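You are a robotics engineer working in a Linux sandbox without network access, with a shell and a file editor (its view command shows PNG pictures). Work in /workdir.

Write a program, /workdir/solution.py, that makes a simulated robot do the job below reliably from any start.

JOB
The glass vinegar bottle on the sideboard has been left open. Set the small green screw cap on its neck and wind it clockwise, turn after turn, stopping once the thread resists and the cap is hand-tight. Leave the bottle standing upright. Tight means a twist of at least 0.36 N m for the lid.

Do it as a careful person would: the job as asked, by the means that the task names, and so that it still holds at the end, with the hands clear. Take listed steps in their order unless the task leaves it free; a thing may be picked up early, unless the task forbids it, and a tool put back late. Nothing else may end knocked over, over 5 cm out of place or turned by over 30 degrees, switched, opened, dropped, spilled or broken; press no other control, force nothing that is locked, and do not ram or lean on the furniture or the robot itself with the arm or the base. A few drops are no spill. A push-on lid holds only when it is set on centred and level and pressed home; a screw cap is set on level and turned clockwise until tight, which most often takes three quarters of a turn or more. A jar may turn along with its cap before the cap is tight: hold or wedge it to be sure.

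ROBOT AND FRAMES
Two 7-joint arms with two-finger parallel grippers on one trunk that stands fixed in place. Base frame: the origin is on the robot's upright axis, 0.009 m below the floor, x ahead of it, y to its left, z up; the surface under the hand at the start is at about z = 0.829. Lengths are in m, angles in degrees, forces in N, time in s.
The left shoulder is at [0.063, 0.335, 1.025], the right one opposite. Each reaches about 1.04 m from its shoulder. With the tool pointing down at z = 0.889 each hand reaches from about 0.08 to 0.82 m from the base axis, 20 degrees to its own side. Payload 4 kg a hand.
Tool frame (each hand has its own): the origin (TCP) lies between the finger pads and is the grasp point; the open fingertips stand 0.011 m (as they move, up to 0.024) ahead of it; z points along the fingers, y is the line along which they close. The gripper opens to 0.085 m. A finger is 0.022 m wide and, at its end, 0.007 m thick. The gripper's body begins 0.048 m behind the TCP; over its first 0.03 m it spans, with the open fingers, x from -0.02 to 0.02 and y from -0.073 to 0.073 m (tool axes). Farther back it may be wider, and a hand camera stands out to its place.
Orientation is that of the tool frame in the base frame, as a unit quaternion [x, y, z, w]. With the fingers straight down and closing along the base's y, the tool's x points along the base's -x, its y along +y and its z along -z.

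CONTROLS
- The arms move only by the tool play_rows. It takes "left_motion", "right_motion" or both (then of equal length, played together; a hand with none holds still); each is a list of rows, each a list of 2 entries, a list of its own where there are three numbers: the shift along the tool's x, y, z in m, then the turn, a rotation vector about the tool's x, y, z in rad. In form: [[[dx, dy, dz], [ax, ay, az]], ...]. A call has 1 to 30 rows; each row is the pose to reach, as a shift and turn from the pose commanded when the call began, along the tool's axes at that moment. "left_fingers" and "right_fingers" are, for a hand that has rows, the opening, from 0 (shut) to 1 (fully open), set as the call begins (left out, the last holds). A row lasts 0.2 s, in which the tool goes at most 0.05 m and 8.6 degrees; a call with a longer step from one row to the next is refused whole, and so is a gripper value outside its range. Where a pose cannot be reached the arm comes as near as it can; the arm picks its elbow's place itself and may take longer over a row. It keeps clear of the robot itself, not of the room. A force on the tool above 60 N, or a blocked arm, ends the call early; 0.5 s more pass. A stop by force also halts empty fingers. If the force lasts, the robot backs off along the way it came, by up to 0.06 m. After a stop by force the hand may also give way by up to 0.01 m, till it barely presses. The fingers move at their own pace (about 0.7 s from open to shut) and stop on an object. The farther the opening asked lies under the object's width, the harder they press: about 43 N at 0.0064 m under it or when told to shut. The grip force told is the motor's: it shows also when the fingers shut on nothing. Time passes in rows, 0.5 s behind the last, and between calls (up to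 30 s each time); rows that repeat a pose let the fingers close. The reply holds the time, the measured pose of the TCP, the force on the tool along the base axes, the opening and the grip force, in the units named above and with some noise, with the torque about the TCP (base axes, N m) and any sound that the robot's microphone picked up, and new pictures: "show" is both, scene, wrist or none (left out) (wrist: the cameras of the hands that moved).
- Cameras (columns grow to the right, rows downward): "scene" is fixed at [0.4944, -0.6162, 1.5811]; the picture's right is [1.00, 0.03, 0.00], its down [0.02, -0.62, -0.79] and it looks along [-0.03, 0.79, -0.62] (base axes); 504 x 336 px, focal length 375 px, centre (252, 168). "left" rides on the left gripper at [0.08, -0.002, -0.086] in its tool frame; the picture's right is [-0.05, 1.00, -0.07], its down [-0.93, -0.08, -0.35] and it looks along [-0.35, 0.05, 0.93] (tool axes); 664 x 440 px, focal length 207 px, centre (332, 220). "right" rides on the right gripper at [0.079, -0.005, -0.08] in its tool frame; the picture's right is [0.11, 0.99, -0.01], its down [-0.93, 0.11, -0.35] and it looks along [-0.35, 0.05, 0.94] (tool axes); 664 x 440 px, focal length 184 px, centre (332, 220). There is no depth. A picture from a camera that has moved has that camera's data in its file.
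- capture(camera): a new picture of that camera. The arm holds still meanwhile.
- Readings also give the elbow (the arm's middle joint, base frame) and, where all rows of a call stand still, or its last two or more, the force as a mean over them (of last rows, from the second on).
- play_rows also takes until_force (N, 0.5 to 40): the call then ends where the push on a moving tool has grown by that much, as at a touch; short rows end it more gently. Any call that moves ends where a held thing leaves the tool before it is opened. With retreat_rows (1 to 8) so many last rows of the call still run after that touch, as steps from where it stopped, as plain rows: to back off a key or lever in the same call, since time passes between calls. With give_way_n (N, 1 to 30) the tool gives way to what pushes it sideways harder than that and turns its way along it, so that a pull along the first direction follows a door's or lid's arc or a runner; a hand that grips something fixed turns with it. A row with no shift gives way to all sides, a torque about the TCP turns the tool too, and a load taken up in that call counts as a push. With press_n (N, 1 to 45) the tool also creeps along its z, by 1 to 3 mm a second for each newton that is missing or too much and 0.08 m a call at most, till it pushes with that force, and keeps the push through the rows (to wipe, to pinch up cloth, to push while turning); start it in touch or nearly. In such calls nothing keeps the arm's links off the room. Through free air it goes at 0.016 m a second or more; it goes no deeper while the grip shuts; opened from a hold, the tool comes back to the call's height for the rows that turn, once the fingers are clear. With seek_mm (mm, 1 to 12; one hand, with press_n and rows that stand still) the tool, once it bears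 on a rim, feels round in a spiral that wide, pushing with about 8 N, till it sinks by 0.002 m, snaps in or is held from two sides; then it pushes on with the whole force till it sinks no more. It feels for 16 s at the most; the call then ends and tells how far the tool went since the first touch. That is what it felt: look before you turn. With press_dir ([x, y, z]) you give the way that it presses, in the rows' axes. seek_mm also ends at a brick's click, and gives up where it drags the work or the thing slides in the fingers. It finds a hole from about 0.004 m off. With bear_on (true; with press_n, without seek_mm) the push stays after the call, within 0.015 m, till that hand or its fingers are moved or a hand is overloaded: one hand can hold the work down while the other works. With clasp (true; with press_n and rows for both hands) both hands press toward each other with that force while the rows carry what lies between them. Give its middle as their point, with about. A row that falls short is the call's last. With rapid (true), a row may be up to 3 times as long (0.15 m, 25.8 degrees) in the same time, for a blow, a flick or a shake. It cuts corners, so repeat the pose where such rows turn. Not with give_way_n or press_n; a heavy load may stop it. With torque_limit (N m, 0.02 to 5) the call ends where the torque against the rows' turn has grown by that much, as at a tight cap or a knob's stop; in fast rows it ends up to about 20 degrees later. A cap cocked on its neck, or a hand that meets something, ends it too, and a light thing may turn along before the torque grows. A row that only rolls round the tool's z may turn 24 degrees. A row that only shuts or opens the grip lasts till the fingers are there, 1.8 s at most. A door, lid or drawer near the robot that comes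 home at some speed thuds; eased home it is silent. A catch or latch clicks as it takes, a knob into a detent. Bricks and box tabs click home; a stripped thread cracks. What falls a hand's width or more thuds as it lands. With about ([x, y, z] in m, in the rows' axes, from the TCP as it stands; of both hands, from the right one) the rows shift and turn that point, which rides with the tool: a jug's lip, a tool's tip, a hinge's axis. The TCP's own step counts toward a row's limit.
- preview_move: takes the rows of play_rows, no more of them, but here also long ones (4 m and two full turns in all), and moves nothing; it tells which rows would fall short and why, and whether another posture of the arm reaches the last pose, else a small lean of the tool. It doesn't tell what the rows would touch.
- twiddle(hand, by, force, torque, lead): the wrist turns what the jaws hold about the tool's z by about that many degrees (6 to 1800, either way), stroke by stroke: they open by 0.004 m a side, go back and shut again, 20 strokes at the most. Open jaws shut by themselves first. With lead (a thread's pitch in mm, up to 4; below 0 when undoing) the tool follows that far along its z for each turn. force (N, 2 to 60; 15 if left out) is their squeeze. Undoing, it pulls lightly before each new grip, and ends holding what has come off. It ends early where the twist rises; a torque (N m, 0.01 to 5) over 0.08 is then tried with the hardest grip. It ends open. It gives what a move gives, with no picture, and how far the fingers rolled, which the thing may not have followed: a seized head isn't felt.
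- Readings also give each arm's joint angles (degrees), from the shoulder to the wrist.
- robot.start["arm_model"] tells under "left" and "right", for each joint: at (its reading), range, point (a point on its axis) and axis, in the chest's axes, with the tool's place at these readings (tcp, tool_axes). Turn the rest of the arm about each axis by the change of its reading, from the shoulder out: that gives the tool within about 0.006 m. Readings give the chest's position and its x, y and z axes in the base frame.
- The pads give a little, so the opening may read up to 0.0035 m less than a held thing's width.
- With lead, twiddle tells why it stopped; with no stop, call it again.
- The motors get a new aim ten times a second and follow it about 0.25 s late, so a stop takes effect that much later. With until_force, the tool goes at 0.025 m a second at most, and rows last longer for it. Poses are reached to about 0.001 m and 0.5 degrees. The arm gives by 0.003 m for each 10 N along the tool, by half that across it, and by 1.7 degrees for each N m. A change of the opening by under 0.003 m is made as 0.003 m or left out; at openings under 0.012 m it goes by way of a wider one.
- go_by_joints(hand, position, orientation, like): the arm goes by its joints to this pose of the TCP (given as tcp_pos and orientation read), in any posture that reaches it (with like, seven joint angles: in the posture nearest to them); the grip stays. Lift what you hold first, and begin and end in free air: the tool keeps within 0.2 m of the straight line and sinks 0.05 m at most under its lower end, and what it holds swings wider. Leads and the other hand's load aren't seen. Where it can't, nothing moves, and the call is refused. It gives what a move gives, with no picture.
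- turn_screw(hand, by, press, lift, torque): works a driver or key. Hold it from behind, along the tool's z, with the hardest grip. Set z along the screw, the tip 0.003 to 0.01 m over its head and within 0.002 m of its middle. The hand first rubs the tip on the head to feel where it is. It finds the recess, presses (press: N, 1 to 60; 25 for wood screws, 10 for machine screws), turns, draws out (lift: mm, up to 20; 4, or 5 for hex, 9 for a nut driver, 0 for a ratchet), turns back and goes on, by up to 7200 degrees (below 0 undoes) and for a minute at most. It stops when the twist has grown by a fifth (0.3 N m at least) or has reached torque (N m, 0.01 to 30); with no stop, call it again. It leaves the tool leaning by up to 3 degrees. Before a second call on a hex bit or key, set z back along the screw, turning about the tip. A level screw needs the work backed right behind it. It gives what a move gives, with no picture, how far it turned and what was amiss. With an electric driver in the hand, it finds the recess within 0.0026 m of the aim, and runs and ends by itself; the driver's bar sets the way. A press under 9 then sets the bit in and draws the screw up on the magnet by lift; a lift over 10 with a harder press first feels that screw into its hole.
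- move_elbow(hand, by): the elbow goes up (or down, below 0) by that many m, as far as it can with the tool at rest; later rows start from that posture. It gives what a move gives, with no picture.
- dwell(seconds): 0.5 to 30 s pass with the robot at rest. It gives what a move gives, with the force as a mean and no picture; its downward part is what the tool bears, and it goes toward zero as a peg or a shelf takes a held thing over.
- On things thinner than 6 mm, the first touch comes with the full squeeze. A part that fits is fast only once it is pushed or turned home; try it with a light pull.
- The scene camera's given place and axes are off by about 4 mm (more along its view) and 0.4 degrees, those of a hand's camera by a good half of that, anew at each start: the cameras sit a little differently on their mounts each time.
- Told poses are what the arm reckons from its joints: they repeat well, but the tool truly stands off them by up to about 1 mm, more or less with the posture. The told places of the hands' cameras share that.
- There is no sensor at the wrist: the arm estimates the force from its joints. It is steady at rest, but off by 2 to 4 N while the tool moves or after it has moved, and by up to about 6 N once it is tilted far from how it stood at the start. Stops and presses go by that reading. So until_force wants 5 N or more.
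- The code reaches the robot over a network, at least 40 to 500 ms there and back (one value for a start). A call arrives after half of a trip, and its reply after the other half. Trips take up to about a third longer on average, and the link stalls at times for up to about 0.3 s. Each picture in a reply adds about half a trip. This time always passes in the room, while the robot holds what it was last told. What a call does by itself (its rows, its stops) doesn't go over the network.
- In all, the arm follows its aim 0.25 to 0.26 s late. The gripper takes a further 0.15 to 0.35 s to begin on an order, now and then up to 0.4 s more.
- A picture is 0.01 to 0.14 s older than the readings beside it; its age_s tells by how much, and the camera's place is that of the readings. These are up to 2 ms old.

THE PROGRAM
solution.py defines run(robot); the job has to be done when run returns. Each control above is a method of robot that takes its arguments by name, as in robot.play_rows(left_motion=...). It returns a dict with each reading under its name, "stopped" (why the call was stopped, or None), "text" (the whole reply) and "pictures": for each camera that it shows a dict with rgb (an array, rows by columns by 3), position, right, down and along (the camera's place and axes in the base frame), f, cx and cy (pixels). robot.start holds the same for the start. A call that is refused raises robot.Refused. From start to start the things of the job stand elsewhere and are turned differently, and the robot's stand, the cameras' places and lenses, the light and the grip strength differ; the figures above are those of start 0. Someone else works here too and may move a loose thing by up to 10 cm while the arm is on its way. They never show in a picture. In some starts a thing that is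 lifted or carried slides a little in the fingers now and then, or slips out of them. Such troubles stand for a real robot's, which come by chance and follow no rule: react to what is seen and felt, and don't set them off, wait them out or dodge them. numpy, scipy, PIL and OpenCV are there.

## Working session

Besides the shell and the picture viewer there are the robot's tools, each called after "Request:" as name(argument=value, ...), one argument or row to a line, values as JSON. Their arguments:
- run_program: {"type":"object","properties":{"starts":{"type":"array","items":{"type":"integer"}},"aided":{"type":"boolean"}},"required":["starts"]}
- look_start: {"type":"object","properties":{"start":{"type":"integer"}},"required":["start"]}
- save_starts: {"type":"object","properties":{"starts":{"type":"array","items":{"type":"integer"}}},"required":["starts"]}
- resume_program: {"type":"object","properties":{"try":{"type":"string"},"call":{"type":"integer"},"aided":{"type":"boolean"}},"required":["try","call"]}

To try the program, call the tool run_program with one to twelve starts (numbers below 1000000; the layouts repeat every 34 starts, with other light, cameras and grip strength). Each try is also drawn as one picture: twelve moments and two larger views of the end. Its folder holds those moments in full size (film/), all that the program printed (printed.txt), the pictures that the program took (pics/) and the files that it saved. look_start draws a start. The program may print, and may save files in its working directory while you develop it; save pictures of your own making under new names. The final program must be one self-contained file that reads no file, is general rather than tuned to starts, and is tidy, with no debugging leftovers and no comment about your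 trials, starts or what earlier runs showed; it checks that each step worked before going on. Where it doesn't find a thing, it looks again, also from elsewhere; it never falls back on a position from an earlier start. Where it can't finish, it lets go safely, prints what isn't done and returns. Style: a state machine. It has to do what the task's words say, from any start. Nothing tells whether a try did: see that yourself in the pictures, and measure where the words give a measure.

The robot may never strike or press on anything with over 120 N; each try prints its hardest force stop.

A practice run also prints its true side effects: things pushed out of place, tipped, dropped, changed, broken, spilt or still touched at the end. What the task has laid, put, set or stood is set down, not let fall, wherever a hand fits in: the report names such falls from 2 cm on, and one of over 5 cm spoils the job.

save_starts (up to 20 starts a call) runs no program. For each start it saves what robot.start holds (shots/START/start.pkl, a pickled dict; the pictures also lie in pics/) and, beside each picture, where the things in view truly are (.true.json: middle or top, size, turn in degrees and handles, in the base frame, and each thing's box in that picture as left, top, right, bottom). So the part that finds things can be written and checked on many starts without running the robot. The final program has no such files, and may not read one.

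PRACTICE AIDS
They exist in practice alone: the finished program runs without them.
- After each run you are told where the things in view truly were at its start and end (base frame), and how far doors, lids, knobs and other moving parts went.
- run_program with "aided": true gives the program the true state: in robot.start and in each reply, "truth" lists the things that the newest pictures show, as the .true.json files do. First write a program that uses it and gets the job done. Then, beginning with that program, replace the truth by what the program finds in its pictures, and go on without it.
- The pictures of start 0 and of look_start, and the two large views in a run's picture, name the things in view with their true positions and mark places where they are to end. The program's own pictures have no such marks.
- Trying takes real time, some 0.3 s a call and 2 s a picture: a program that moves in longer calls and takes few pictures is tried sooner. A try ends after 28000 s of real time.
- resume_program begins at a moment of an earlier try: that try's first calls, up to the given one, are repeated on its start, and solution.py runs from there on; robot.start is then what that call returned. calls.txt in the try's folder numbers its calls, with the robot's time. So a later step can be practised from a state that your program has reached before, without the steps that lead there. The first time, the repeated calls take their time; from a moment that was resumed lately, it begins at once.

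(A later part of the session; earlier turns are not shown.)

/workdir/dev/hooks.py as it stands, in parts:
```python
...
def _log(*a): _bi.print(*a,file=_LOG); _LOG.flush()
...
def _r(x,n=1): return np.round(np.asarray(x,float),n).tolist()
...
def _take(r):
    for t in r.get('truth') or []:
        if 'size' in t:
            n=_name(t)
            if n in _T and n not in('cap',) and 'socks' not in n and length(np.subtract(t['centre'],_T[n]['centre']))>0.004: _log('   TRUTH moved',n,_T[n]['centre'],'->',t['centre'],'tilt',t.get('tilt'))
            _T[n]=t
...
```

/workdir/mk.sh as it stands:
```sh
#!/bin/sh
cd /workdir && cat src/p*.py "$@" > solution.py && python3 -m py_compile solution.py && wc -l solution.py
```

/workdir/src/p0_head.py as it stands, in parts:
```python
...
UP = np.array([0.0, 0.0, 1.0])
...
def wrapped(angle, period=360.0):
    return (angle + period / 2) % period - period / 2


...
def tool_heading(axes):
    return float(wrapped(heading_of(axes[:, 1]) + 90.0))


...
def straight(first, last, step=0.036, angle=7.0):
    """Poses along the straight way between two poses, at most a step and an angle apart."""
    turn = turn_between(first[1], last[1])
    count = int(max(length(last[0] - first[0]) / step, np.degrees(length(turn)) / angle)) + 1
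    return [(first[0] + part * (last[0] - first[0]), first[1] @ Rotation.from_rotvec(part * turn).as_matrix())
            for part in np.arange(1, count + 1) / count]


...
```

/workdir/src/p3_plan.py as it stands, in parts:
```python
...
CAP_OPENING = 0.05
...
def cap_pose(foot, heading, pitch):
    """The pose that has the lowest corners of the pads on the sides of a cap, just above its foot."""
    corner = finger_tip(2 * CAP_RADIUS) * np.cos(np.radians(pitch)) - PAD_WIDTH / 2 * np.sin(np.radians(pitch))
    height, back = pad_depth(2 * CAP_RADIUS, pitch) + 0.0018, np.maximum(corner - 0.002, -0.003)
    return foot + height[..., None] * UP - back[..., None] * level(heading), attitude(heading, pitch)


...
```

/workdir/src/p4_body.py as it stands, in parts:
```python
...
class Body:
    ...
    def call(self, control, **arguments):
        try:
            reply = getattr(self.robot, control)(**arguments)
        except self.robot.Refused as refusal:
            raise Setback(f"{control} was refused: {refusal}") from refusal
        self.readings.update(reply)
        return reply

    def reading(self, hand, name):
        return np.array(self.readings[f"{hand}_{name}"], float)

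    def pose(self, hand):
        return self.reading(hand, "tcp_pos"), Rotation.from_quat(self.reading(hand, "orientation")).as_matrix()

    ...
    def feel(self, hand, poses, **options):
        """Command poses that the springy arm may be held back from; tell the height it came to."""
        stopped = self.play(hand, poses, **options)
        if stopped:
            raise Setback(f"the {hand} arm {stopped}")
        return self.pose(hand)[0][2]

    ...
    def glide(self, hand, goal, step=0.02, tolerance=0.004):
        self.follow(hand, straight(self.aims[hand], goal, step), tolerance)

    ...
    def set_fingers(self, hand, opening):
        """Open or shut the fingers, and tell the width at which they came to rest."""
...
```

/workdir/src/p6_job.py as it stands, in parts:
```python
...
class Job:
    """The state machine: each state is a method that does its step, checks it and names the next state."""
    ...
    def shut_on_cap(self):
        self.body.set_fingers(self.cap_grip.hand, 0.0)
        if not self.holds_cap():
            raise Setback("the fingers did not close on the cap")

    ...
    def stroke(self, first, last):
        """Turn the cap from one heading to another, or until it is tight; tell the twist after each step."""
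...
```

```bash
cd /workdir && cat src/p3_plan.py dev/hooks.py dev/tw.py; cat dev/sm dev/lg
```

```text
# ---------------------------------------------------------------- planning

CAP_OPENING = 0.05
HEADINGS = np.arange(-110.0, 111.0, 5.0)
CAP_PITCHES = np.array([30.0, 37.0, 45.0, 55.0, 65.0, 75.0])
BOTTLE_GRIPS = np.array([(20.0, 0.075), (20.0, 0.095), (20.0, 0.115), (10.0, 0.095), (10.0, 0.115)])
TIP_PITCHES = np.array([30.0, 122.0])
STROKE_STEPS = 9
SURVEY_STANCES = ((0.143, -8.0, 45.0), (0.1, -25.0, 52.0), (0.27, 30.0, 52.0))
STAND_OFF, LOOKOUT_HEIGHT = 0.08, 0.17
LEAST_ROOM, FAIR_ROOM, AMPLE_ROOM = 0.004, 0.016, 0.03
MOST_OVERLAP = 0.012  # the balls and posts are drawn about this much too large
BOTTLE_TIERS = ((BOTTLE_RADIUS, 0.15), (0.024, 0.178), (0.017, 0.24))

Grip = namedtuple("Grip", "hand heading pitch height", defaults=[0.0])
Work = namedtuple("Work", "room pick hold stroke")
Shift = namedtuple("Shift", "room source take target leave")


def cap_pose(foot, heading, pitch):
    """The pose that has the lowest corners of the pads on the sides of a cap, just above its foot."""
    corner = finger_tip(2 * CAP_RADIUS) * np.cos(np.radians(pitch)) - PAD_WIDTH / 2 * np.sin(np.radians(pitch))
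    height, back = pad_depth(2 * CAP_RADIUS, pitch) + 0.0018, np.maximum(corner - 0.002, -0.003)
    return foot + height[..., None] * UP - back[..., None] * level(heading), attitude(heading, pitch)


def bottle_pose(foot, heading, pitch, height):
    return foot + np.asarray(height)[..., None] * UP, attitude(heading, pitch)


def rest_pose(hand, aside=0.34, outward=8.0, pitch=45.0):
    """A pose high up near the trunk that looks ahead and down."""
    side = 1.0 if hand == "left" else -1.0
    return np.array([0.45, aside * side, 1.25]), attitude(outward * side, pitch)


def survey_pose(hand, count):
    return rest_pose(hand, *SURVEY_STANCES[count % len(SURVEY_STANCES)])


def lookout_pose(foot, grip):
    """The pose short of the bottle from which the hand that is to take it sees all of it."""
    return backed(bottle_pose(foot, grip.heading, grip.pitch, LOOKOUT_HEIGHT), STAND_OFF)


def gap_between(centres, radii, other_centres, other_radii):
    """The least gap between sets of balls and one other set."""
    return (length(centres[..., None, :] - other_centres) - other_radii - radii[:, None]).min((-1, -2))


def post_distance(points, foot, radius, height):
    aside, above = length((points - foot)[..., :2]) - radius, points[..., 2] - foot[2] - height
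    return np.hypot(np.maximum(aside, 0), np.maximum(above, 0)) + np.minimum(np.maximum(aside, above), 0)


def bottle_posts(foot):
    return [(foot, radius, height) for radius, height in BOTTLE_TIERS]


class Room:
    """The sideboard's top, the walls at it and the things on it that are to be left alone."""

    def __init__(self, chains, top, box, posts):
        self.chains, self.top, self.box, self.posts = chains, top, box, posts
        self.walls = []
        for quarter, gap in enumerate((0.04, 0.005, 0.04, 0.005)):
            outward = level(top.heading + 90 * quarter)
            edge = top.centre @ outward + top.size[quarter % 2] / 2
            if all(chain.shoulder @ outward < edge - 0.1 for chain in chains.values()):
                self.walls.append((outward, edge + gap))

    def clearance(self, centres, radii, posts=()):
        """The least gap between a set of balls and the surroundings; fingers may touch the top."""
        gaps = [edge - centres @ outward for outward, edge in self.walls]
        gaps += [post_distance(centres, *post) for post in [*self.posts, *posts]]
        gaps.append(centres[..., 2] - self.top.centre[2] + AMPLE_ROOM)
        if self.box is not None:
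            aside, above = self.box.outside(centres), centres[..., 2] - self.box.centre[2]
            gaps.append(np.where((aside > 0) & (above > 0), np.hypot(aside, above), np.maximum(aside, above)))
        return (np.min(gaps, 0) - radii).min(-1)

    def balls(self, hand, tcp, axes, opening):
        return arm_balls(tcp, axes, self.chains[hand].raised_elbow(tcp, axes)[0], opening)

    def leeway(self, hand, tcp, axes, opening, posts=(), approach=()):
        """The room (gap or spare reach) that poses leave, also when shifted by each approach offset."""
        least = np.inf
        for offset in (0.0, *approach):
            elbow, spare = self.chains[hand].raised_elbow(tcp + offset, axes)
            gap = self.clearance(*arm_balls(tcp + offset, axes, elbow, opening), posts)
            least = np.minimum(least, np.minimum(gap, spare + 0.01))
        return least

    def bottle_leeway(self, hand, foot):
        """The room for taking the bottle, by grip and heading."""
        tcp, axes = bottle_pose(foot, HEADINGS, BOTTLE_GRIPS[:, :1], BOTTLE_GRIPS[:, 1:])
        return self.leeway(hand, tcp, axes, FULL_OPENING, approach=[-back * axes[..., 2] for back in (0.04, 0.08)])

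    def pick_leeway(self, hand, cap_foot, bottle_foot):
        """The room for picking up the cap, by pitch and heading."""
        tcp, axes = cap_pose(cap_foot, HEADINGS, CAP_PITCHES[:, None])
        return self.leeway(hand, tcp, axes, CAP_OPENING, bottle_posts(bottle_foot), [0.03 * UP])


def gaps_between_hands():
    """The gap between holding and winding hand, by bottle grip, cap pitch and difference of headings."""
    def balls(pose, opening):
        hand = hand_balls(opening)
        return pose[0][..., None, :] + hand[:, :3] @ np.swapaxes(pose[1], -1, -2), hand[:, 3]
    low, low_radii = balls(bottle_pose(np.zeros(3), 0.0, *BOTTLE_GRIPS.T), 2 * BOTTLE_RADIUS)
    high, high_radii = balls(cap_pose(0.219 * UP, HEADINGS - HEADINGS[0], CAP_PITCHES[:, None]), CAP_OPENING)
    gaps = length(low[:, None, None, :, None] - high[None, :, :, None]) - low_radii[:, None] - high_radii
    return gaps.min((-1, -2))


HAND_GAPS = gaps_between_hands()


def merit(*rooms):
    """Ranks choices by their tightest room first, and by the other rooms next."""
    rooms = np.minimum(np.broadcast_arrays(*rooms), AMPLE_ROOM)
    return rooms.min(0) + 0.2 * rooms.mean(0)


def slant(room, hand, foot):
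    """A small cost, by heading, for hands that point askew to their arm."""
    return 3e-5 * np.abs(HEADINGS - heading_of(foot - room.chains[hand].shoulder))


def plan_work(room, bottle_foot, cap_foot=None, held=None):
    """The best way to cap a bottle at this foot. The cap lies at cap_foot, is held, or sits on the neck."""
    best, index = (-np.inf, None), np.arange(len(HEADINGS))
    for winder in (held.hand,) if held else HANDS:
        holder = OTHER[winder]
        hold = room.bottle_leeway(holder, bottle_foot)
        tcp, axes = cap_pose(bottle_foot + BOTTLE_HEIGHT * UP, HEADINGS, CAP_PITCHES[:, None])
        wind = room.leeway(winder, tcp, axes, CAP_OPENING)
        pick = np.ones_like(wind) if cap_foot is None else room.pick_leeway(winder, cap_foot, bottle_foot)
        if held:
            pick[CAP_PITCHES != held.pitch] = -1.0
        apart = (index[:, None] - index) * (1 if winder == "left" else -1)
        between = np.where(apart >= 0, HAND_GAPS[:, :, np.abs(apart)], -1.0)
        free = np.minimum(between, wind[:, None])  # by grip, pitch, holding heading, winding heading
        stroke = np.lib.stride_tricks.sliding_window_view(free, STROKE_STEPS + 1, -1).min(-1)
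        rooms = np.broadcast_arrays(stroke, hold[:, None, :, None], pick.max(-1)[:, None, None])
        value = (merit(*rooms) - 1e-4 * np.abs(CAP_PITCHES - 55)[:, None, None]
                 - slant(room, holder, bottle_foot)[:, None]
                 - slant(room, winder, bottle_foot)[STROKE_STEPS // 2:][:stroke.shape[-1]])
        choice = grip, pitch, heading, first = np.unravel_index(value.argmax(), value.shape)
        if value[choice] > best[0]:
            lying = bottle_foot if cap_foot is None else cap_foot
            pick_heading = HEADINGS[(merit(pick[pitch]) - slant(room, winder, lying)).argmax()]
            best = (value[choice], Work(min(each[choice] for each in rooms),
                                        Grip(winder, pick_heading, CAP_PITCHES[pitch]),
                                        Grip(holder, HEADINGS[heading], *BOTTLE_GRIPS[grip]),
                                        (HEADINGS[first + STROKE_STEPS], HEADINGS[first])))
    return best[1]


def plan_shift(room, source, target, cap_foot=None, turn=None):
    """The best way to move the bottle straight along the top, if asked with a given turn."""
    line = np.linspace(source, target, 16)[1:] + 0.01 * UP
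    posts = [] if cap_foot is None else [(cap_foot, CAP_RADIUS, CAP_HEIGHT)]
    lane = room.clearance(line[:, None] + 0.025 * UP, BOTTLE_RADIUS)
    lane = min([lane.min() if lane.argmin() not in (0, len(line) - 1) else max(lane.min(), FAIR_ROOM)]
               + [post_distance(line, *post).min() - BOTTLE_RADIUS for post in posts])
    best, index = (-np.inf, None), np.arange(len(HEADINGS))
    turns = HEADINGS - HEADINGS[:, None]
    for hand in HANDS:
        take, leave = room.bottle_leeway(hand, source), room.bottle_leeway(hand, target)
        midway = room.bottle_leeway(hand, (source + target) / 2)[:, (index[:, None] + index) // 2]
        rooms = np.broadcast_arrays(take[:, :, None], leave[:, None], midway, lane)
        cost = 2e-5 * np.abs(turns) if turn is None else 1e-3 * np.maximum(np.abs(turns - turn) - 10, 0)
        value = merit(*rooms) - cost - slant(room, hand, source)[:, None] - slant(room, hand, target)
        value += 0.02 * BOTTLE_GRIPS[:, 1, None, None]
        choice = grip, first, last = np.unravel_index(value.argmax(), value.shape)
        if value[choice] > best[0]:
            best = (value[choice], Shift(min(each[choice] for each in rooms),
                                         source, Grip(hand, HEADINGS[first], *BOTTLE_GRIPS[grip]),
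                                         target, Grip(hand, HEADINGS[last], *BOTTLE_GRIPS[grip])))
    return best[1]


def plan_better_place(room, bottle_foot, cap_foot):
    """The shift of the bottle after which the hands have the most room to cap it, or None."""
    spots = room.top.spots(0.06, 0.03)
    reach = np.max([length((spots - chain.shoulder)[:, :2]) for chain in room.chains.values()], 0)
    spots = spots[(reach < 1.01) & (room.clearance(spots[:, None] + 0.05 * UP, BOTTLE_RADIUS) > AMPLE_ROOM)]
    best = (-np.inf, None)
    for spot in sorted(spots, key=lambda spot: length(spot - bottle_foot)):
        toll = 0.02 * length(spot - bottle_foot)
        if 0.025 - toll < best[0]:
            break
        shift = plan_shift(room, bottle_foot, spot, cap_foot)
        if shift.room - toll > best[0]:
            least = min(shift.room, plan_work(room, spot, cap_foot).room, 0.025)
            best = max(best, (least - toll, shift._replace(room=least)), key=lambda entry: entry[0])
    return best[1]


def plan_wait(room, work, foot):
    """The pose over the top in which the winding hand waits while the other comes to the bottle."""
    headings, backs = np.linspace(*work.stroke, 4), np.array([0.04, 0.08, 0.12, 0.16])[:, None]
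    rises = np.array([0.04, 0.08, 0.12])[:, None, None]
    feet = foot + (BOTTLE_HEIGHT + rises[..., None]) * UP - backs[..., None] * level(headings)
    tcp, axes = cap_pose(feet, headings, work.pick.pitch)
    centres, radii = room.balls(work.pick.hand, tcp, axes, CAP_OPENING)
    others = room.balls(work.hold.hand, *lookout_pose(foot, work.hold), FULL_OPENING)
    value = merit(room.leeway(work.pick.hand, tcp, axes, CAP_OPENING) / 2, gap_between(centres, radii, *others) / 2)
    value -= 0.02 * (backs + rises) + 0.1 * np.maximum(room.top.outside(feet) + 0.1, 0)
    choice = np.unravel_index(value.argmax(), value.shape)
    return tcp[choice], axes[choice[-1]]


def plan_cap_rest(room, grip, near, bottle_foot):
    """A free foot near a given one, and the heading, for laying down a cap that is carried in this grip."""
    spots = room.top.spots(0.08, 0.03)
    spots = spots[np.argsort(length(spots - near))[:120], None]
    rooms = room.leeway(grip.hand, *cap_pose(spots, HEADINGS, grip.pitch), CAP_OPENING, bottle_posts(bottle_foot))
    value = merit(rooms) - 0.02 * length(spots - near) - 3e-5 * np.abs(HEADINGS - grip.heading)
    spot, heading = np.unravel_index(value.argmax(), value.shape)
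    return spots[spot, 0], HEADINGS[heading]


def plan_tipping_place(room, bottle_foot):
    """The hand, the foot and the heading that have the most room for tipping the cap over."""
    spots, best = room.top.spots(0.08, 0.03), (-np.inf, None)
    for hand, chain in room.chains.items():
        near = spots[length((spots - chain.shoulder)[:, :2]) < 0.75][:, None]
        rooms = [room.leeway(hand, *cap_pose(near, HEADINGS, pitch), CAP_OPENING, bottle_posts(bottle_foot))
                 for pitch in np.linspace(*TIP_PITCHES, 3)]
        value = merit(*rooms) - 0.02 * room.top.outside(near) - 1e-5 * np.abs(HEADINGS)
        if value.size and value.max() > best[0]:
            spot, heading = np.unravel_index(value.argmax(), value.shape)
            best = (value.max(), (hand, near[spot, 0], HEADINGS[heading]))
    return best[1]


def plan_cap_move(room, cap_foot, axis, bottle_foot):
    """The next move of a cap that cannot be used as it lies: tip it over, or bring it to where that can be done."""
    tipper, place, heading = plan_tipping_place(room, bottle_foot)
    on_side = abs(axis[2]) < 0.5
    askew = HEADINGS - heading_of(axis)

    def toll(angle, period):
        return on_side * 2e-3 * np.maximum(np.abs(wrapped(angle, period)) - 8, 0)

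    take = room.pick_leeway(tipper, cap_foot, bottle_foot)[CAP_PITCHES == TIP_PITCHES[0]][0]
    value = merit(take) - toll(askew, 180) - 3e-5 * np.abs(HEADINGS - heading)
    if axis[2] < 0.5 and value.max() > LEAST_ROOM:
        return Shift(take[value.argmax()], cap_foot, Grip(tipper, HEADINGS[value.argmax()], TIP_PITCHES[0]),
                     place, Grip(tipper, heading, TIP_PITCHES[1]))
    best = (-np.inf, None)
    for hand in HANDS:
        take, leave = (room.pick_leeway(hand, foot, bottle_foot) for foot in (cap_foot, place))
        value = merit(take[:, :, None], leave[:, None]) - toll(askew, 90)[:, None]
        value -= toll(HEADINGS - heading - 90 * np.round(askew[:, None] / 90), 180) / 4
        choice = pitch, first, last = np.unravel_index(value.argmax(), value.shape)
        if value[choice] > best[0]:
            best = (value[choice], Shift(min(take[pitch, first], leave[pitch, last]),
                                         cap_foot, Grip(hand, HEADINGS[first], CAP_PITCHES[pitch]),
                                         place, Grip(hand, HEADINGS[last], CAP_PITCHES[pitch])))
    return best[1]


def plan_viewpoint(room, place):
    """The hand, and its pose above all the things, from which a place on the top is seen best."""
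    distances, best = np.arange(0.12, 0.7, 0.04)[:, None], (-np.inf, None)
    tcp = np.r_[place[:2], room.top.centre[2] + 0.32] - distances[..., None] * level(HEADINGS)
    axes = attitude(HEADINGS, np.full_like(distances, 45.0))
    for hand in HANDS:
        parked = room.balls(OTHER[hand], *rest_pose(OTHER[hand]), FULL_OPENING)
        rooms = room.leeway(hand, tcp, axes, FULL_OPENING), gap_between(*room.balls(hand, tcp, axes, FULL_OPENING), *parked)
        value = merit(np.minimum(*rooms) - 0.03) - 0.02 * distances - slant(room, hand, place)
        choice = np.unravel_index(value.argmax(), value.shape)
        best = max(best, (value[choice], (hand, (tcp[choice], axes[choice]))), key=lambda entry: entry[0])
    return best[1]


# ---- dev hooks (not part of the final program)
import pickle as _pk, time as _tm, traceback as _tb, builtins as _bi
_LOG=open('log.txt','w'); _N=[0]; _CN=[0]; _T={}; _JOB=[None]
def _log(*a): _bi.print(*a,file=_LOG); _LOG.flush()
def print(*a): _bi.print(*a); _log('PRINT',*a)
def _r(x,n=1): return np.round(np.asarray(x,float),n).tolist()
def _name(t):
    n=t['name']
    if n=='lid': return 'cap' if abs(min(t['size'])-0.018)<0.0025 else 'bluecap'
    return {'condiment bottle':'bottle','cereal bowl':'bowl','water bottle':'water_bottle','small spray bottle':'spray_bottle','shoe box':'box'}.get(n,n)
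def _take(r):
    for t in r.get('truth') or []:
        if 'size' in t:
            n=_name(t)
            if n in _T and n not in('cap',) and 'socks' not in n and length(np.subtract(t['centre'],_T[n]['centre']))>0.004: _log('   TRUTH moved',n,_T[n]['centre'],'->',t['centre'],'tilt',t.get('tilt'))
            _T[n]=t
def _err(n,p,dz=0):
    if n not in _T or p is None: return '?'
    t=np.r_[_T[n]['centre'][:2],_T[n]['foot_top_z'][0] if not dz else _T[n]['centre'][2]]
    return _r(1000*(p-t))
_call=Body.call
def _c(s,control,**k):
    t=_tm.process_time()
    try: r=_call(s,control,**k)
    except Setback as e: _log('   REFUSED',e); raise
    finally: _CN[0]+=1
    _take(r)
    if control=='capture':
        c=k['camera']; f=f'snap{_N[0]:02d}_{c}_{_JOB[0].statename}.pkl'; _N[0]+=1
        _pk.dump({'pic':r['pictures'][c],'truth':dict(_T),'state':{a:b for a,b in s.readings.items() if a not in('pictures','truth')}},open(f,'wb'))
        _log('  #%d'%_CN[0],f,*([_T['cap']['centre'],'tilt',_T['cap'].get('tilt'),'yaw',_T['cap'].get('yaw')] if 'cap' in _T else []))
    elif control!='dwell':
        h=k.get('hand') or ('left' if 'left_motion' in k else 'right'); p,R=s.pose(h); e=s.chains[h].raised_elbow(p,R)
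        _log('  #%d t%.0f'%(_CN[0],s.readings['time_s']),h[0].upper(),len(k.get(h+'_motion',[])),{a:(round(b,2) if isinstance(b,float) else b) for a,b in k.items() if 'motion' not in a and a not in('press_dir','hand','position','orientation','like')} or '',_r(p,4),'hd %.1f p %.1f'%(tool_heading(R),-np.degrees(np.arcsin(np.clip(R[2,2],-1,1)))),'w %.1f'%(1000*s.reading(h,'width')),'F',_r(s.reading(h,'wrist_force')),'elb %.0f sp %.0f'%(1000*length(e[0]-s.reading(h,'elbow')),1000*e[1]),s.reading(h,'joint angles').round().astype(int).tolist(),*(['like',np.round(k['like']).astype(int).tolist()] if 'like' in k and np.abs(k['like']-s.reading(h,'joint angles')).max()>5 else []))
    if control!='capture':
        x=[l for l in r['text'].split('\n') if l.strip() and not l.startswith(('left_','right_','chest','time_s','left joints','right joints','truth','head pan'))]
        if x or r.get('stopped'): _log('   TEXT',r.get('stopped'),x)
    return r
Body.call=_c
def _wrapstate(n):
    f=getattr(Job,n)
    def g(s):
        s.statename=n; _JOB[0]=s; t=_tm.process_time(); _log('STATE',n,'#%d'%_CN[0])
        _pk.dump({k:(v if k!='scene' else None) for k,v in s.__dict__.items() if k in()},open('/dev/null','wb'))
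        try: return f(s)
        finally: _log('  cpu %.1f'%(_tm.process_time()-t))
    setattr(Job,n,g)
for _s in State:
    if hasattr(Job,_s.name.lower()): _wrapstate(_s.name.lower())
def _wrap(name,say,owner=None):
    f=getattr(owner,name) if owner else globals()[name]
    def g(*a,**k):
        r=f(*a,**k)
        try: _log('  >',name,say(r,*a,**k))
        except Exception as e: _log('  > hook error',name,e)
        return r
    setattr(owner,name,g) if owner else globals().__setitem__(name,g)
def _g(x): return '%s%d/%d/%d'%(x.hand[0].upper(),x.heading,x.pitch,x.height*1000)
def _w(x): return 'room %.0f pick %s hold %s stroke %d..%d'%(x.room*1000,_g(x.pick),_g(x.hold),*x.stroke)
def _sh(x): return x and 'room %.0f %s %s -> %s %s'%(x.room*1000,_g(x.take),_r(x.source,3),_g(x.leave),_r(x.target,3))
_wrap('locate',lambda r,sc,v,sp,*a,**k:'%s n%d %s score %.2f err %s'%(sc.__name__,len(v),_r(r[0],4),r[1],_err({'collar':'bottle','capped_bottle':'bottle','open_bottle':'bottle'}.get(sc.__name__[:-6],sc.__name__[:-6]),r[0])))
_wrap('find_cap',lambda r,v,*a,**k:'n%d %s score %.2f err %s'%(len(v),r[0] is not None and _r(r[0],4),r[1],_err('cap',r[0],1)))
_wrap('fit_cap',lambda r,v,*a,**k:'n%d %s misfit %.2f err %s'%(len(v),_r(r[0],4),1000*r[-1],_err('cap',r[0],1)))
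_wrap('find_slab',lambda r,*a,**k:'%s %.0f score %.2f'%(_r(r[0].centre,3),r[0].heading,r[1]))
_wrap('plan_better_place',lambda r,*a,**k:_sh(r))
_wrap('plan',lambda r,s:str(r)+' '+_w(s.work),Job)
_wrap('stroke',lambda r,s,*a:'%s turned %.0f'%(_r(r,2),s.turned),Job)
_wrap('camera_error',lambda r,*a:'%s %.2f'%(_r(1000*r[0]),r[1]))
_wrap('cap_lie',lambda r,*a:'%s axis %s misfit %.2f err %s'%(_r(r[0],4),_r(r[1],2),1000*r[2],_err('cap',r[0],1)))
_wrap('plan_cap_move',lambda r,*a:_sh(r))
_wrap('touch_down',lambda r,s,h,p:'%.4f (%.1f under)'%(r,1000*(p[0][2]-r)),Body)
_wrap('touch',lambda r,s,h:'err %.1f'%(1000*(h-_T['bottle']['foot_top_z'][0])),Scene)
_run=run
def run(robot):
    _take(robot.start); _pk.dump({k:v for k,v in robot.start.items()},open('start.pkl','wb'))
    try: _run(robot)
    except Exception: _log(_tb.format_exc()); raise
    _log('END',{n:(t['centre'],t.get('tilt'),t.get('yaw')) for n,t in _T.items() if n in('cap','bottle')})

_bt=Job.bottle_twist; _Z={}
def _bt2(s,n):
    r=_bt(s,n)
    if s.turned>=224:
        h,w=s.bottle_grip.hand,s.cap_grip.hand; X=[]
        for i in range(8):
            s.body.call('dwell',seconds=.5); X.append((-tool_heading(s.body.pose(h)[1])/1.7,-s.body.reading(h,'ft_torque')[2],s.body.reading(w,'ft_torque')[2],(tool_heading(s.body.pose(w)[1])-tool_heading(s.body.aims[w][1]))/1.7))
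        _take(s.body.robot.capture(camera=w)); X=np.r_[np.mean(X,0),_T['cap']['yaw'],_T['bottle']['yaw']]
        if n==3 or not _Z: _Z['x']=X; _Z.setdefault('y',X)
        _log('  TW %.0f'%s.turned,_r((X-_Z['x'])[:4],2),_r(wrapped(_Z['y']-X)[4:],0),'g%.0f'%s.body.reading(w,'finger_force'))
    return r
Job.bottle_twist=_bt2
#!/usr/bin/env python3
import sys,glob,re
for d in sorted(glob.glob('/workdir/runs/'+sys.argv[1]+'*'),key=lambda d:int(d.split('start')[1])):
    L=open(d+'/log.txt').read(); n=int(d.split('start')[1])
    st=' '.join(''.join(w[0] for w in s.split('_')) if '_' in s else s[:4] for s in re.findall(r'STATE (\w+)',L) if s not in('rest','plan'))
    seat=[len(re.findall(r'\n  #',b.split('STATE')[0])) for b in L.split('STATE seat_cap')[1:]]
    F=max(sum(float(x)**2 for x in f.split(','))**.5 for f in re.findall(r' F \[([^]]*)\]',L))
    S=re.findall(r'> stroke (\[.*\])',L)
    print(n,'L%d'%(n%34),st,'seat',seat,'ref',L.count('REFUSED'),'F%.0f'%F,'elb',max(map(int,re.findall(r'elb (\d+)',L))),S[-1] if S else '')
#!/bin/sh
# lg run from-pattern count
awk -v p="$2" -v n="${3:-30}" -v k="${4:-1}" '$0~p{c++} c>=k&&n-->0' /workdir/runs/$1/log.txt | sed -e "s/, /,/g" -e "s/_fingers//" -e 's/; the commanded pose.*//' | cut -c1-175
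```

```bash
cd /workdir && cat src/p2_vision.py; for d in runs/025*; do echo $d; grep -E "TW|> stroke" $d/log.txt | tail -12; done
```

```text
# ---------------------------------------------------------------- seeing

def blurred(image, sigma):
    return cv2.GaussianBlur(image, (0, 0), sigma)


def edge_field(shades, floor):
    """Edge directions as doubled-angle vectors, near unit length where the contrast tops the floor."""
    across = cv2.Sobel(shades, cv2.CV_32F, 1, 0, scale=0.125)
    down = cv2.Sobel(shades, cv2.CV_32F, 0, 1, scale=0.125)
    xx, yy, xy = (across * across).mean(-1), (down * down).mean(-1), (across * down).mean(-1)
    return np.stack([yy - xx, -2 * xy], -1) / (xx + yy + floor ** 2)[..., None]


def doubled(direction):
    x, y = np.moveaxis(unit(direction), -1, 0)
    return np.stack([x * x - y * y, 2 * x * y], -1)


class View:
    """A picture with its camera, its colour and edge maps, and how deep it sees before an arm is in the way."""

    def __init__(self, picture, arms, hand_pose=None):
        self.origin, self.hand_pose = np.array(picture["position"], float), hand_pose
        self.axes = np.array([picture["right"], picture["down"], picture["along"]], float)
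        self.focal, self.middle = picture["f"], np.array([picture["cx"], picture["cy"]]) - 0.5
        self.shades = np.log(blurred(np.asarray(picture["rgb"], np.float32), 0.7) + 12)
        self.free_depth = np.full(self.shades.shape[:2], 3.0, np.float32)
        balls = [ball for centres, radii in arms for ball in zip(self.depth(centres), radii, self.pixels(centres))]
        for depth, radius, pixel in sorted(balls, key=lambda ball: -ball[0]):
            if depth > 1.2 * radius:
                cv2.circle(self.free_depth, pixel.astype(int).tolist(), int(1.1 * self.focal * radius / depth), depth, -1)
        red, green, blue = np.moveaxis(self.shades, -1, 0)
        self.green = green - np.maximum(red, blue)
        self.green -= min(np.percentile(self.green, 85), 0)  # takes out a colour cast
        self.blue = np.clip((blue - np.maximum(red, green - 0.15) - 0.1) / 0.25, 0, 1)
        self.orange = np.clip(np.minimum(red - green - 0.35, red - blue - 0.8) / 0.2, 0, 1)
        self.bright = self.shades.mean(-1)
        tint = green - 0.75 * red - 0.25 * blue
        self.green_line = np.minimum(cv2.morphologyEx(tint, cv2.MORPH_TOPHAT, np.ones((9, 9))) / 0.2, 1.5)
        self.edges = edge_field(self.shades, 0.02)

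    def depth(self, points):
        return (points - self.origin) @ self.axes[2]

    def pixels(self, points):
        local = (points - self.origin) @ self.axes.T
        flat = local[..., :2] / np.maximum(local[..., 2:], 1e-4)
        return np.clip(self.middle + self.focal * flat, -9999, 9999)

    def sight(self, pixel):
        return np.r_[(pixel - self.middle) / self.focal, 1.0] @ self.axes

    def at_height(self, pixel, heights):
        sight = self.sight(pixel)
        return self.origin + np.multiply.outer((heights - self.origin[2]) / sight[2], sight)

    def read(self, image, points):
        """A map's values where a table (n by m) of points shows; zero off the picture."""
        return cv2.remap(image, self.pixels(points).astype(np.float32), None, cv2.INTER_LINEAR)

    def shows(self, points):
        depth = self.depth(points)
        return ((0 < depth) & (depth < self.read(self.free_depth, points))).astype(np.float32)

    def edge_along(self, points, tangents):
        direction = doubled(self.pixels(points + 0.002 * tangents) - self.pixels(points))
        return np.sum(self.read(self.edges, points) * direction, -1)


def evidence(views, cue, doubt=0.7):
    """The mean of a cue over the views that show it; cue(view) gives (points, values), n by m each."""
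    total, weight = 0.0, doubt
    for view in views:
        points, values = cue(view)
        shown = view.shows(points)
        total, weight = total + (values * shown).mean(-1), weight + shown.mean(-1)
    return total / weight


def peak(score, spots, reach, step):
    """The middle of a score's highest peak among spots, taken on a finer grid, and its height."""
    spots = lattice(spots[score(spots).argmax()], reach, step)
    values = score(spots)
    weights = np.maximum(values - 0.9 * values.max(), 0) + 1e-12
    return weights @ spots / weights.sum(), float(values.max())


def pad_edges():
    """Points on the outline of the fully open pads as their own camera sees them, and its tangents."""
    half, tip, inner, outer = PAD_WIDTH / 2, 0.0095, FULL_OPENING / 2, FULL_OPENING / 2 + PAD_THICKNESS
    corners = np.array([(-half, inner, tip - 0.03), (-half, inner, tip), (half, inner, tip),
                        (half, outer, tip), (half, outer, tip - 0.03)])
    points = np.linspace(corners[:-1], corners[1:], 9)[1:-1].reshape(-1, 3)
    tangents = np.tile(unit(np.diff(corners, axis=0)), (7, 1))
    return [np.concatenate([each, each * (1, -1, 1)]) for each in (points, tangents)]


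def camera_error(views):
    """How far (tool axes) a hand's camera is told from where it sits, judged by its open pads."""
    points, tangents = pad_edges()
    poses = [view.hand_pose for view in views]

    def score(errors):
        return np.mean([view.edge_along(tcp + (errors[:, None] + points) @ axes.T, tangents @ axes.T).mean(-1)
                        for view, (tcp, axes) in zip(views, poses)], 0)
    errors = lattice(np.zeros(3), (0.008, 0.008, 0.018), 0.001) @ views[0].axes @ poses[0][1]
    return peak(score, errors, (0.003, 0.002, 0.005), 0.0004)


def green_patches(view):
    """The outlines (pixels) of the clearly green patches of a view."""
    outlines, _ = cv2.findContours((view.green > 0.2).astype(np.uint8), cv2.RETR_EXTERNAL, cv2.CHAIN_APPROX_NONE)
    return [outline[:, 0].astype(float) for outline in outlines if len(outline) >= 6]


def cap_score(views, centres):
    """High where the views show a green spot of the cap's size with no green round it."""
    def cue(view):
        sight = unit(centres - view.origin)
        side = unit(np.cross(sight, view.axes[1]))
        ring = level(np.arange(0, 360, 30))
        spokes = ring[:, :1] * side[:, None] + ring[:, 1:2] * np.cross(sight, side)[:, None]
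        green = np.clip((view.green - 0.12) / 0.15, 0, 1)
        inner, outer = centres[:, None] + 0.008 * spokes, centres[:, None] + 0.026 * spokes
        return inner, view.read(green, inner) - 2 * view.read(green, outer)
    return evidence(views, cue)


def find_cap(views, top_heights):
    """The middle of the cap, lying on a top of one of these heights, and its score."""
    heights = np.asarray(top_heights) + CAP_HEIGHT / 2
    spots = [view.at_height(patch.mean(0), heights) for view in views for patch in green_patches(view)]
    if not spots:
        return None, 0.0
    reach = (0.014, 0.014, 0.014 if len(heights) > 1 else 0)
    return peak(lambda centres: cap_score(views, centres), np.concatenate(spots), reach, 0.002)


def cap_rims(centre, axis):
    """Points round the cap."""
    side = unit(np.cross(axis, (0.6, 0.8, 0.0) if abs(axis[2]) > 0.5 else UP))
    ring = level(np.arange(0, 360, 6))[:, :2] @ np.stack([side, np.cross(axis, side)])
    return centre + np.concatenate([radius * ring + height * axis for height, radius in CAP_PROFILE])


COMPASS = level(np.arange(0, 360, 10))[:, :2]


def cap_outline(view, centre, axis):
    """The points (pixels) of the cap's outline that lie farthest in each compass direction."""
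    pixels = view.pixels(cap_rims(centre, axis))
    return pixels[(pixels @ COMPASS.T).argmax(0)]


def green_border(view, outline, reach):
    """The points within reach (pixels) of an outline where the green ends, and how clearly it does."""
    rays = outline[:, None] + np.linspace(-reach, reach, 40)[:, None] * COMPASS[:, None]
    green = cv2.remap(view.green, rays.astype(np.float32), None, cv2.INTER_CUBIC)
    fall = np.maximum(-np.gradient(green, axis=1), 1e-4)[..., None] ** 3
    within, beyond = green[:, :10].mean(1), green[:, -10:].mean(1)
    return (fall * rays).sum(1) / fall.sum(1), np.clip((within - beyond) / 0.3, 0, 1) * (within > 0.08)


def fit_cap(views, centre, shifts, axis=UP, turns=()):
    """Fit the cap's outline to the views, shifting it along and turning it about the given vectors.

    Tells its middle, its axis and the mean misfit in m.
    """
    shifts, turns = np.reshape(shifts, (-1, 3)), np.reshape(turns, (-1, 3))
    scales = [view.depth(centre) / view.focal for view in views]

    def placed(moves):
        turn = Rotation.from_rotvec(moves[len(shifts):] @ turns / CAP_RADIUS)
        return centre + moves[:len(shifts)] @ shifts, turn.apply(axis)

    def misfits(moves, borders):
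        gaps = []
        for view, scale, (border, clear) in zip(views, scales, borders):
            gap = np.sum((cap_outline(view, *placed(moves)) - border) * COMPASS, -1) * scale
            gaps.append(clear * (gap - 0.7 * np.average(gap, weights=clear + 1e-6)))
        return np.concatenate([*gaps, 0.05 * moves])

    moves = np.zeros(len(shifts) + len(turns))
    for reach in (0.009, 0.005, 0.002):
        borders = [green_border(view, cap_outline(view, *placed(moves)), max(reach / scale, 3))
                   for view, scale in zip(views, scales)]
        fit = least_squares(misfits, moves, args=(borders,), loss="soft_l1", f_scale=3e-4, x_scale=1e-3, gtol=None)
        moves = fit.x
    clear = sum(clear.sum() for _, clear in borders)
    return *placed(moves), np.abs(fit.fun).sum() / clear if clear > len(COMPASS) / 4 else np.inf


def cap_lie(view, centre, top_height):
    """How the cap lies on the top, from a close view: its middle, its axis and the misfit."""
    fits = []
    for axis in (UP, *level(np.arange(0.0, 180.0, 45.0))):
        start = view.at_height(view.pixels(centre), cap_middle(top_height * UP, axis)[2])
        fits.append(fit_cap([view], start, SIDEWAYS, axis, turns=() if axis[2] else UP))
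    centre, axis, misfit = min(fits, key=lambda fit: fit[2])
    rings = centre + CAP_HEIGHT / 2 * UP + np.array([0.0145, 0.0095])[:, None, None] * level(np.arange(0, 360, 15))
    rim, within = view.read(view.bright, rings)
    hollow = axis[2] > 0.5 and np.median(rim - within) > 0.15
    return centre, -axis if hollow else axis, misfit


def find_slab(views, middle, size, reach, turn_step, dark):
    """The level rectangle of a given size, at the height of middle, that the views outline best."""
    step = 0.005
    count = 2 * round(reach / step) + 1
    plane = lattice(middle, (reach, reach, 0), step).reshape(count, count, 3).swapaxes(0, 1)
    field, weight = 0.0, 1.0
    for view in views:
        shown = cv2.erode(view.shows(plane), np.ones((5, 5)))[..., None]
        shades = view.read(view.shades, plane)
        slope = np.stack(np.gradient(blurred(shades.mean(-1), 1.5))[::-1], -1)
        slope /= length(slope)[..., None] + 0.03
        field, weight = field + np.dstack([edge_field(shades, 0.03), slope]) * shown, weight + shown
    field = blurred((field / weight).astype(np.float32), 0.8)
    long, short = (int(round(side / step / 2)) for side in size)
    best = (-np.inf, None)
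    for heading in np.arange(0, 180, turn_step):
        warp = cv2.getRotationMatrix2D((count // 2, count // 2), float(heading), 1.0)
        turned = cv2.warpAffine(field, warp, (count, count))
        along, across = level(heading)[:2], level(heading + 90)[:2]
        edge, total = turned[..., :2] @ doubled(along), 0.0
        for sign in (1, -1):
            sides = cv2.blur(edge + sign * dark * turned[..., 2:] @ across, (2 * long, 1))
            ends = cv2.blur(-edge + sign * dark * turned[..., 2:] @ along, (1, 2 * short))
            total = total + 0.3 * np.roll(sides, -sign * short, 0) + 0.2 * np.roll(ends, -sign * long, 1)
        total = total[short:-short, long:-long]
        row, column = np.unravel_index(total.argmax(), total.shape)
        if total[row, column] > best[0]:
            offset = (column + long - count // 2) * level(heading) + (row + short - count // 2) * level(heading + 90)
            best = (float(total[row, column]), Slab(middle + step * offset, float(heading), size))
    return best[1], best[0]


def collar_score(views, feet):
    """High where the views show the green collar on the neck of a bottle standing at these feet."""
    def cue(view):
        spokes = level(heading_of(view.origin - feet)[:, None] + np.linspace(-110, 110, 15))
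        points = feet[:, None] + COLLAR_HEIGHT * UP + COLLAR_RADIUS * spokes
        beside = points + 0.006 * spokes - 0.006 * UP
        return points, (view.read(view.green_line, points) - 0.5 * view.read(view.green_line, beside)
                        - view.read(view.blue, points))
    return evidence(views, cue)


def flank_score(views, feet):
    """High where the views show the two flanks of a bottle standing at these feet."""
    heights = np.tile(np.linspace(0.02, 0.23, 12), 2)
    widths = np.interp(heights, *BOTTLE_PROFILE) * np.repeat([1, -1], 12)
    slopes = (np.interp(heights + 0.001, *BOTTLE_PROFILE) * np.repeat([1, -1], 12) - widths) / 0.001

    def cue(view):
        side = level(heading_of(view.origin - feet) + 90)[:, None]
        points = feet[:, None] + heights[:, None] * UP + widths[:, None] * side
        return points, view.edge_along(points, UP + slopes[:, None] * side)
    return evidence(views, cue)


def open_bottle_score(views, feet):
    return np.sqrt(np.maximum(collar_score(views, feet), 0) * np.maximum(flank_score(views, feet), 0))


def capped_bottle_score(views, feet):
    return np.sqrt(np.maximum(cap_score(views, feet + CAPPED_HEIGHT * UP), 0) * np.maximum(flank_score(views, feet), 0))


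def colour_score(views, feet, colour, heights):
    """High where an upright thing standing at these feet shows a colour at these heights."""
    points = feet[:, None] + np.concatenate([height * UP + 0.009 * level(np.arange(0, 360, 60)) for height in heights])
    return evidence(views, lambda view: (points, view.read(getattr(view, colour), points)), doubt=1.5)


def water_bottle_score(views, feet):
    return colour_score(views, feet, "blue", [0.21])


def spray_bottle_score(views, feet):
    return colour_score(views, feet, "orange", [0.02, 0.06, 0.1, 0.13, 0.16])


def bowl_score(views, feet):
    """High where the views show a round rim that is bright within."""
    spokes = level(np.arange(0, 360, 20))
    rim = feet[:, None] + BOWL_HEIGHT * UP + BOWL_RADIUS * spokes

    def cue(view):
        step = view.read(view.bright, rim - 0.008 * spokes) - view.read(view.bright, rim + 0.008 * spokes)
        return rim + 0.008 * spokes, np.clip(step / 0.5, -1, 1)
    return evidence(views, cue, doubt=1.5)


def locate(score, views, spots):
    """The foot of a thing among spots on the top, and its score."""
    return peak(lambda feet: score(views, feet), spots, (0.02, 0.02, 0), 0.001)
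runs/025_start116
  TW 225 [0.0, 0.0, 0.0, 0.0] [0.0, 0.0] g43
  > stroke [0.0, 0.02, 0.08, 0.04] turned 225
  TW 225 [0.0, 0.0, 0.0, 0.0] [0.0, 0.0] g0
  TW 240 [0.03, 0.1, 0.13, 0.04] [15.0, 1.0] g43
  TW 255 [0.25, 0.26, 0.35, 0.2] [29.0, 1.0] g43
  TW 266 [0.22, 0.21, 0.25, 0.22] [39.0, 5.0] g43
  TW 270 [0.45, 0.45, 0.61, 0.65] [41.0, 6.0] g42
  > stroke [0.0, 0.07, 0.34, 0.51, 0.51] turned 270
  TW 270 [0.0, 0.0, 0.0, 0.0] [40.0, 5.0] g0
  TW 285 [0.45, 0.34, 0.33, 0.51] [49.0, 6.0] g42
  TW 288 [0.52, 0.44, 0.34, 0.65] [49.0, 6.0] g43
  > stroke [0.0, 0.59, 0.74] turned 288
runs/025_start119
  TW 299 [0.18, 0.26, 0.37, 0.47] [55.0, 10.0] g33
  TW 309 [0.3, 0.47, 0.23, 0.5] [56.0, 11.0] g33
  TW 315 [0.33, 0.54, 0.45, 0.55] [56.0, 11.0] g33
  > stroke [0.0, 0.25, 0.35, 0.37, 0.4] turned 315
  TW 315 [0.0, 0.0, 0.0, 0.0] [55.0, 10.0] g0
  TW 330 [0.34, 0.44, 0.24, 0.35] [56.0, 10.0] g32
  TW 335 [0.28, 0.4, 0.25, 0.24] [56.0, 10.0] g34
  TW 340 [0.34, 0.49, 0.3, 0.39] [56.0, 11.0] g33
  TW 347 [0.47, 0.55, 0.6, 0.43] [56.0, 11.0] g33
  TW 350 [0.53, 0.65, 0.68, 0.52] [56.0, 11.0] g33
  TW 353 [0.49, 0.68, 0.62, 0.48] [56.0, 11.0] g33
  > stroke [0.0, 0.51, 0.51, 0.46, 0.61, 0.61, 0.64] turned 353
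runs/025_start121
  TW 255 [0.21, 0.29, 0.14, 0.17] [30.0, 0.0] g25
  TW 270 [0.37, 0.4, 0.19, 0.29] [41.0, 0.0] g25
  > stroke [0.0, 0.04, 0.22, 0.55] turned 270
  TW 270 [0.0, 0.0, 0.0, 0.0] [41.0, 0.0] g0
  TW 285 [0.32, 0.28, 0.26, 0.21] [48.0, 0.0] g25
  TW 290 [0.51, 0.47, 0.47, 0.41] [49.0, 1.0] g25
  TW 295 [0.33, 0.4, 0.24, 0.3] [48.0, 0.0] g25
  TW 299 [0.23, 0.16, 0.23, 0.22] [48.0, 0.0] g25
  TW 304 [0.43, 0.4, 0.54, 0.35] [51.0, 3.0] g25
  TW 307 [0.55, 0.66, 0.62, 0.77] [53.0, 5.0] g25
  TW 310 [0.49, 0.6, 0.49, 0.4] [54.0, 6.0] g25
  > stroke [0.0, 0.52, 0.53, 0.55, 0.52, 0.57, 0.58, 0.75] turned 310
```

```bash
cd /workdir && cat > dev/undo.py <<'EOF'

def _meas(s,n=4):
    h,w=s.bottle_grip.hand,s.cap_grip.hand; X=[]
    def one(): return (-tool_heading(s.body.pose(h)[1])/1.7,-s.body.reading(h,'ft_torque')[2],s.body.reading(w,'ft_torque')[2],(tool_heading(s.body.pose(w)[1])-tool_heading(s.body.aims[w][1]))/1.7)
    X.append(one())
    for i in range(n):
        s.body.call('dwell',seconds=.5); X.append(one())
    _take(s.body.robot.capture(camera=w))
    return np.array(X),np.r_[_T['cap']['yaw'],_T['bottle']['yaw'],_T['cap']['centre'][2]-_T['bottle']['centre'][2]]
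_lg=Job.let_go
def _lg2(s):
    body,scene,(hand,_,pitch,_)=s.body,s.scene,s.cap_grip
    out=[]
    for first,last,name in ((s.work.stroke[1],s.work.stroke[0],'UNDO'),(s.work.stroke[0],s.work.stroke[1],'REDO'),(s.work.stroke[0],s.work.stroke[1],'MORE')):
        body.set_fingers(hand,CAP_OPENING)
        body.glide(hand,cap_pose(scene.cap,first,pitch),step=0.01,tolerance=0.0015)
        X0,y=_meas(s,8); X0=X0.mean(0)
        if name=='UNDO': y0=y
        s.shut_on_cap()
        for hd in np.linspace(first,last,10)[1:]:
            body.feel(hand,straight(body.aims[hand],cap_pose(scene.cap-0.002*UP,hd,pitch)))
            X,y=_meas(s); out.append((name,hd,X-X0,y-y0))
            d=wrapped(y0-y)
            _log('  TW',name,'%.0f'%(first-hd),_r((X-X0)[1:].mean(0),2),'t',_r((X-X0).mean(1),2),'rel %.0f bot %.0f'%(d[0]-d[1],d[1]))
    _pk.dump(out,open('undo.pkl','wb'))
    return _lg(s)
Job.let_go=_lg2
EOF
./mk.sh dev/hooks.py dev/undo.py
```

```text
1650 solution.py
```

Request:
run_program(
  starts=[116],
  aided=true,
)

```text
start 116: the program ran to its end; ended at 523 s after 368 calls; force stops 0; side effects: none; picture: runs/026_start116/film.png
truly, at the start (base frame, m): condiment bottle middle [0.87, 0.018, 0.929], turned 32.0 degrees; box lid middle [0.523, -0.239, 0.92], turned -134.0 degrees; shoe box middle [0.523, -0.239, 0.873], turned -134.0 degrees
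truly, at the end (base frame, m): condiment bottle middle [0.87, 0.018, 0.929], turned 25.0 degrees; box lid middle [0.523, -0.239, 0.92], turned -134.0 degrees; shoe box middle [0.523, -0.239, 0.873], turned -134.0 degrees
truly, parts that move: top sideboard drawer slides from 0 (shut) to 308 (open) mm: 0 at the start, 0 to 0 on the way, 0 at the end
The cap is wound on by 285 degrees, to a twist of 0.69 N m.
```

```bash
cd /workdir && grep -E "TW|> stroke" runs/026_start116/log.txt | sed 's/, /,/g' | tail -31; ls runs/026_start116 | grep -v snap
```

```text
  > stroke [0.0,-0.05,-0.0,-0.0] turned 180
  > stroke [0.0,-0.05,0.0,0.01] turned 225
  > stroke [0.0,-0.01,0.28,0.48,0.45] turned 270
  > stroke [0.0,0.69] turned 285
  TW UNDO -5 [-0.57,-0.6,-0.4,-0.74] t [-0.68,-0.65,-0.6,-0.55,-0.5] rel -2 bot -1
  TW UNDO -10 [-0.5,-0.48,-0.41,-0.62] t [-0.64,-0.57,-0.5,-0.47,-0.48] rel -5 bot -1
  TW UNDO -15 [-0.52,-0.59,-0.36,-0.6] t [-0.59,-0.54,-0.51,-0.49,-0.53] rel -9 bot -1
  TW UNDO -20 [-0.39,-0.51,-0.18,-0.45] t [-0.43,-0.4,-0.39,-0.37,-0.35] rel -14 bot -1
  TW UNDO -25 [-0.3,-0.39,-0.09,-0.24] t [-0.29,-0.27,-0.27,-0.24,-0.24] rel -19 bot -1
  TW UNDO -30 [-0.05,-0.23,0.03,-0.27] t [-0.19,-0.16,-0.1,-0.11,-0.15] rel -24 bot -1
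  TW UNDO -35 [-0.04,-0.15,0.13,-0.32] t [-0.11,-0.12,-0.09,-0.1,-0.08] rel -29 bot -1
  TW UNDO -40 [-0.05,-0.1,-0.04,-0.14] t [-0.09,-0.04,-0.09,-0.1,-0.11] rel -36 bot 0
  TW UNDO -45 [-0.0,-0.09,0.08,-0.13] t [-0.07,-0.05,-0.02,-0.04,-0.02] rel -41 bot 0
  TW REDO 5 [-0.01,-0.0,-0.11,-0.14] t [-0.08,-0.07,-0.08,-0.05,-0.06] rel -35 bot 0
  TW REDO 10 [-0.01,-0.05,0.16,-0.03] t [-0.01,0.02,0.02,0.01,0.02] rel -31 bot 0
  TW REDO 15 [0.01,-0.04,0.18,0.09] t [0.08,0.09,0.07,0.04,0.04] rel -26 bot 0
  TW REDO 20 [0.13,0.17,0.03,0.15] t [0.14,0.15,0.14,0.1,0.09] rel -21 bot 0
  TW REDO 25 [0.28,0.38,0.21,0.24] t [0.26,0.27,0.28,0.29,0.27] rel -16 bot 0
  TW REDO 30 [0.35,0.4,0.3,0.26] t [0.39,0.34,0.34,0.32,0.32] rel -11 bot 0
  TW REDO 35 [0.43,0.47,0.4,0.41] t [0.53,0.49,0.42,0.39,0.4] rel -7 bot 0
  TW REDO 40 [0.48,0.54,0.53,0.35] t [0.62,0.55,0.52,0.45,0.38] rel -3 bot 0
  TW REDO 45 [0.47,0.57,0.41,0.56] t [0.59,0.58,0.51,0.5,0.42] rel -1 bot 1
  TW MORE 5 [0.56,0.71,0.73,0.55] t [0.72,0.68,0.65,0.62,0.59] rel 1 bot 1
  TW MORE 10 [0.58,0.65,0.55,0.46] t [0.67,0.63,0.6,0.52,0.48] rel 1 bot 1
  TW MORE 15 [0.56,0.7,0.69,0.54] t [0.67,0.64,0.62,0.62,0.61] rel 2 bot 1
  TW MORE 20 [0.83,0.92,0.58,0.88] t [0.91,0.85,0.8,0.79,0.78] rel 1 bot 2
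  TW MORE 25 [0.96,1.06,0.89,0.92] t [0.99,0.99,0.98,0.97,0.89] rel 2 bot 2
  TW MORE 30 [0.81,0.93,0.85,0.69] t [0.91,0.89,0.84,0.79,0.77] rel 2 bot 2
  TW MORE 35 [0.6,0.75,0.68,0.43] t [0.75,0.7,0.69,0.56,0.51] rel 2 bot 1
  TW MORE 40 [0.58,0.73,0.6,0.54] t [0.78,0.7,0.63,0.58,0.54] rel 2 bot 1
  TW MORE 45 [0.53,0.62,0.65,0.49] t [0.79,0.71,0.61,0.53,0.43] rel 2 bot 1
calls.txt
film
film.png
log.txt
pics
printed.txt
solution.py
start.pkl
undo.pkl
```

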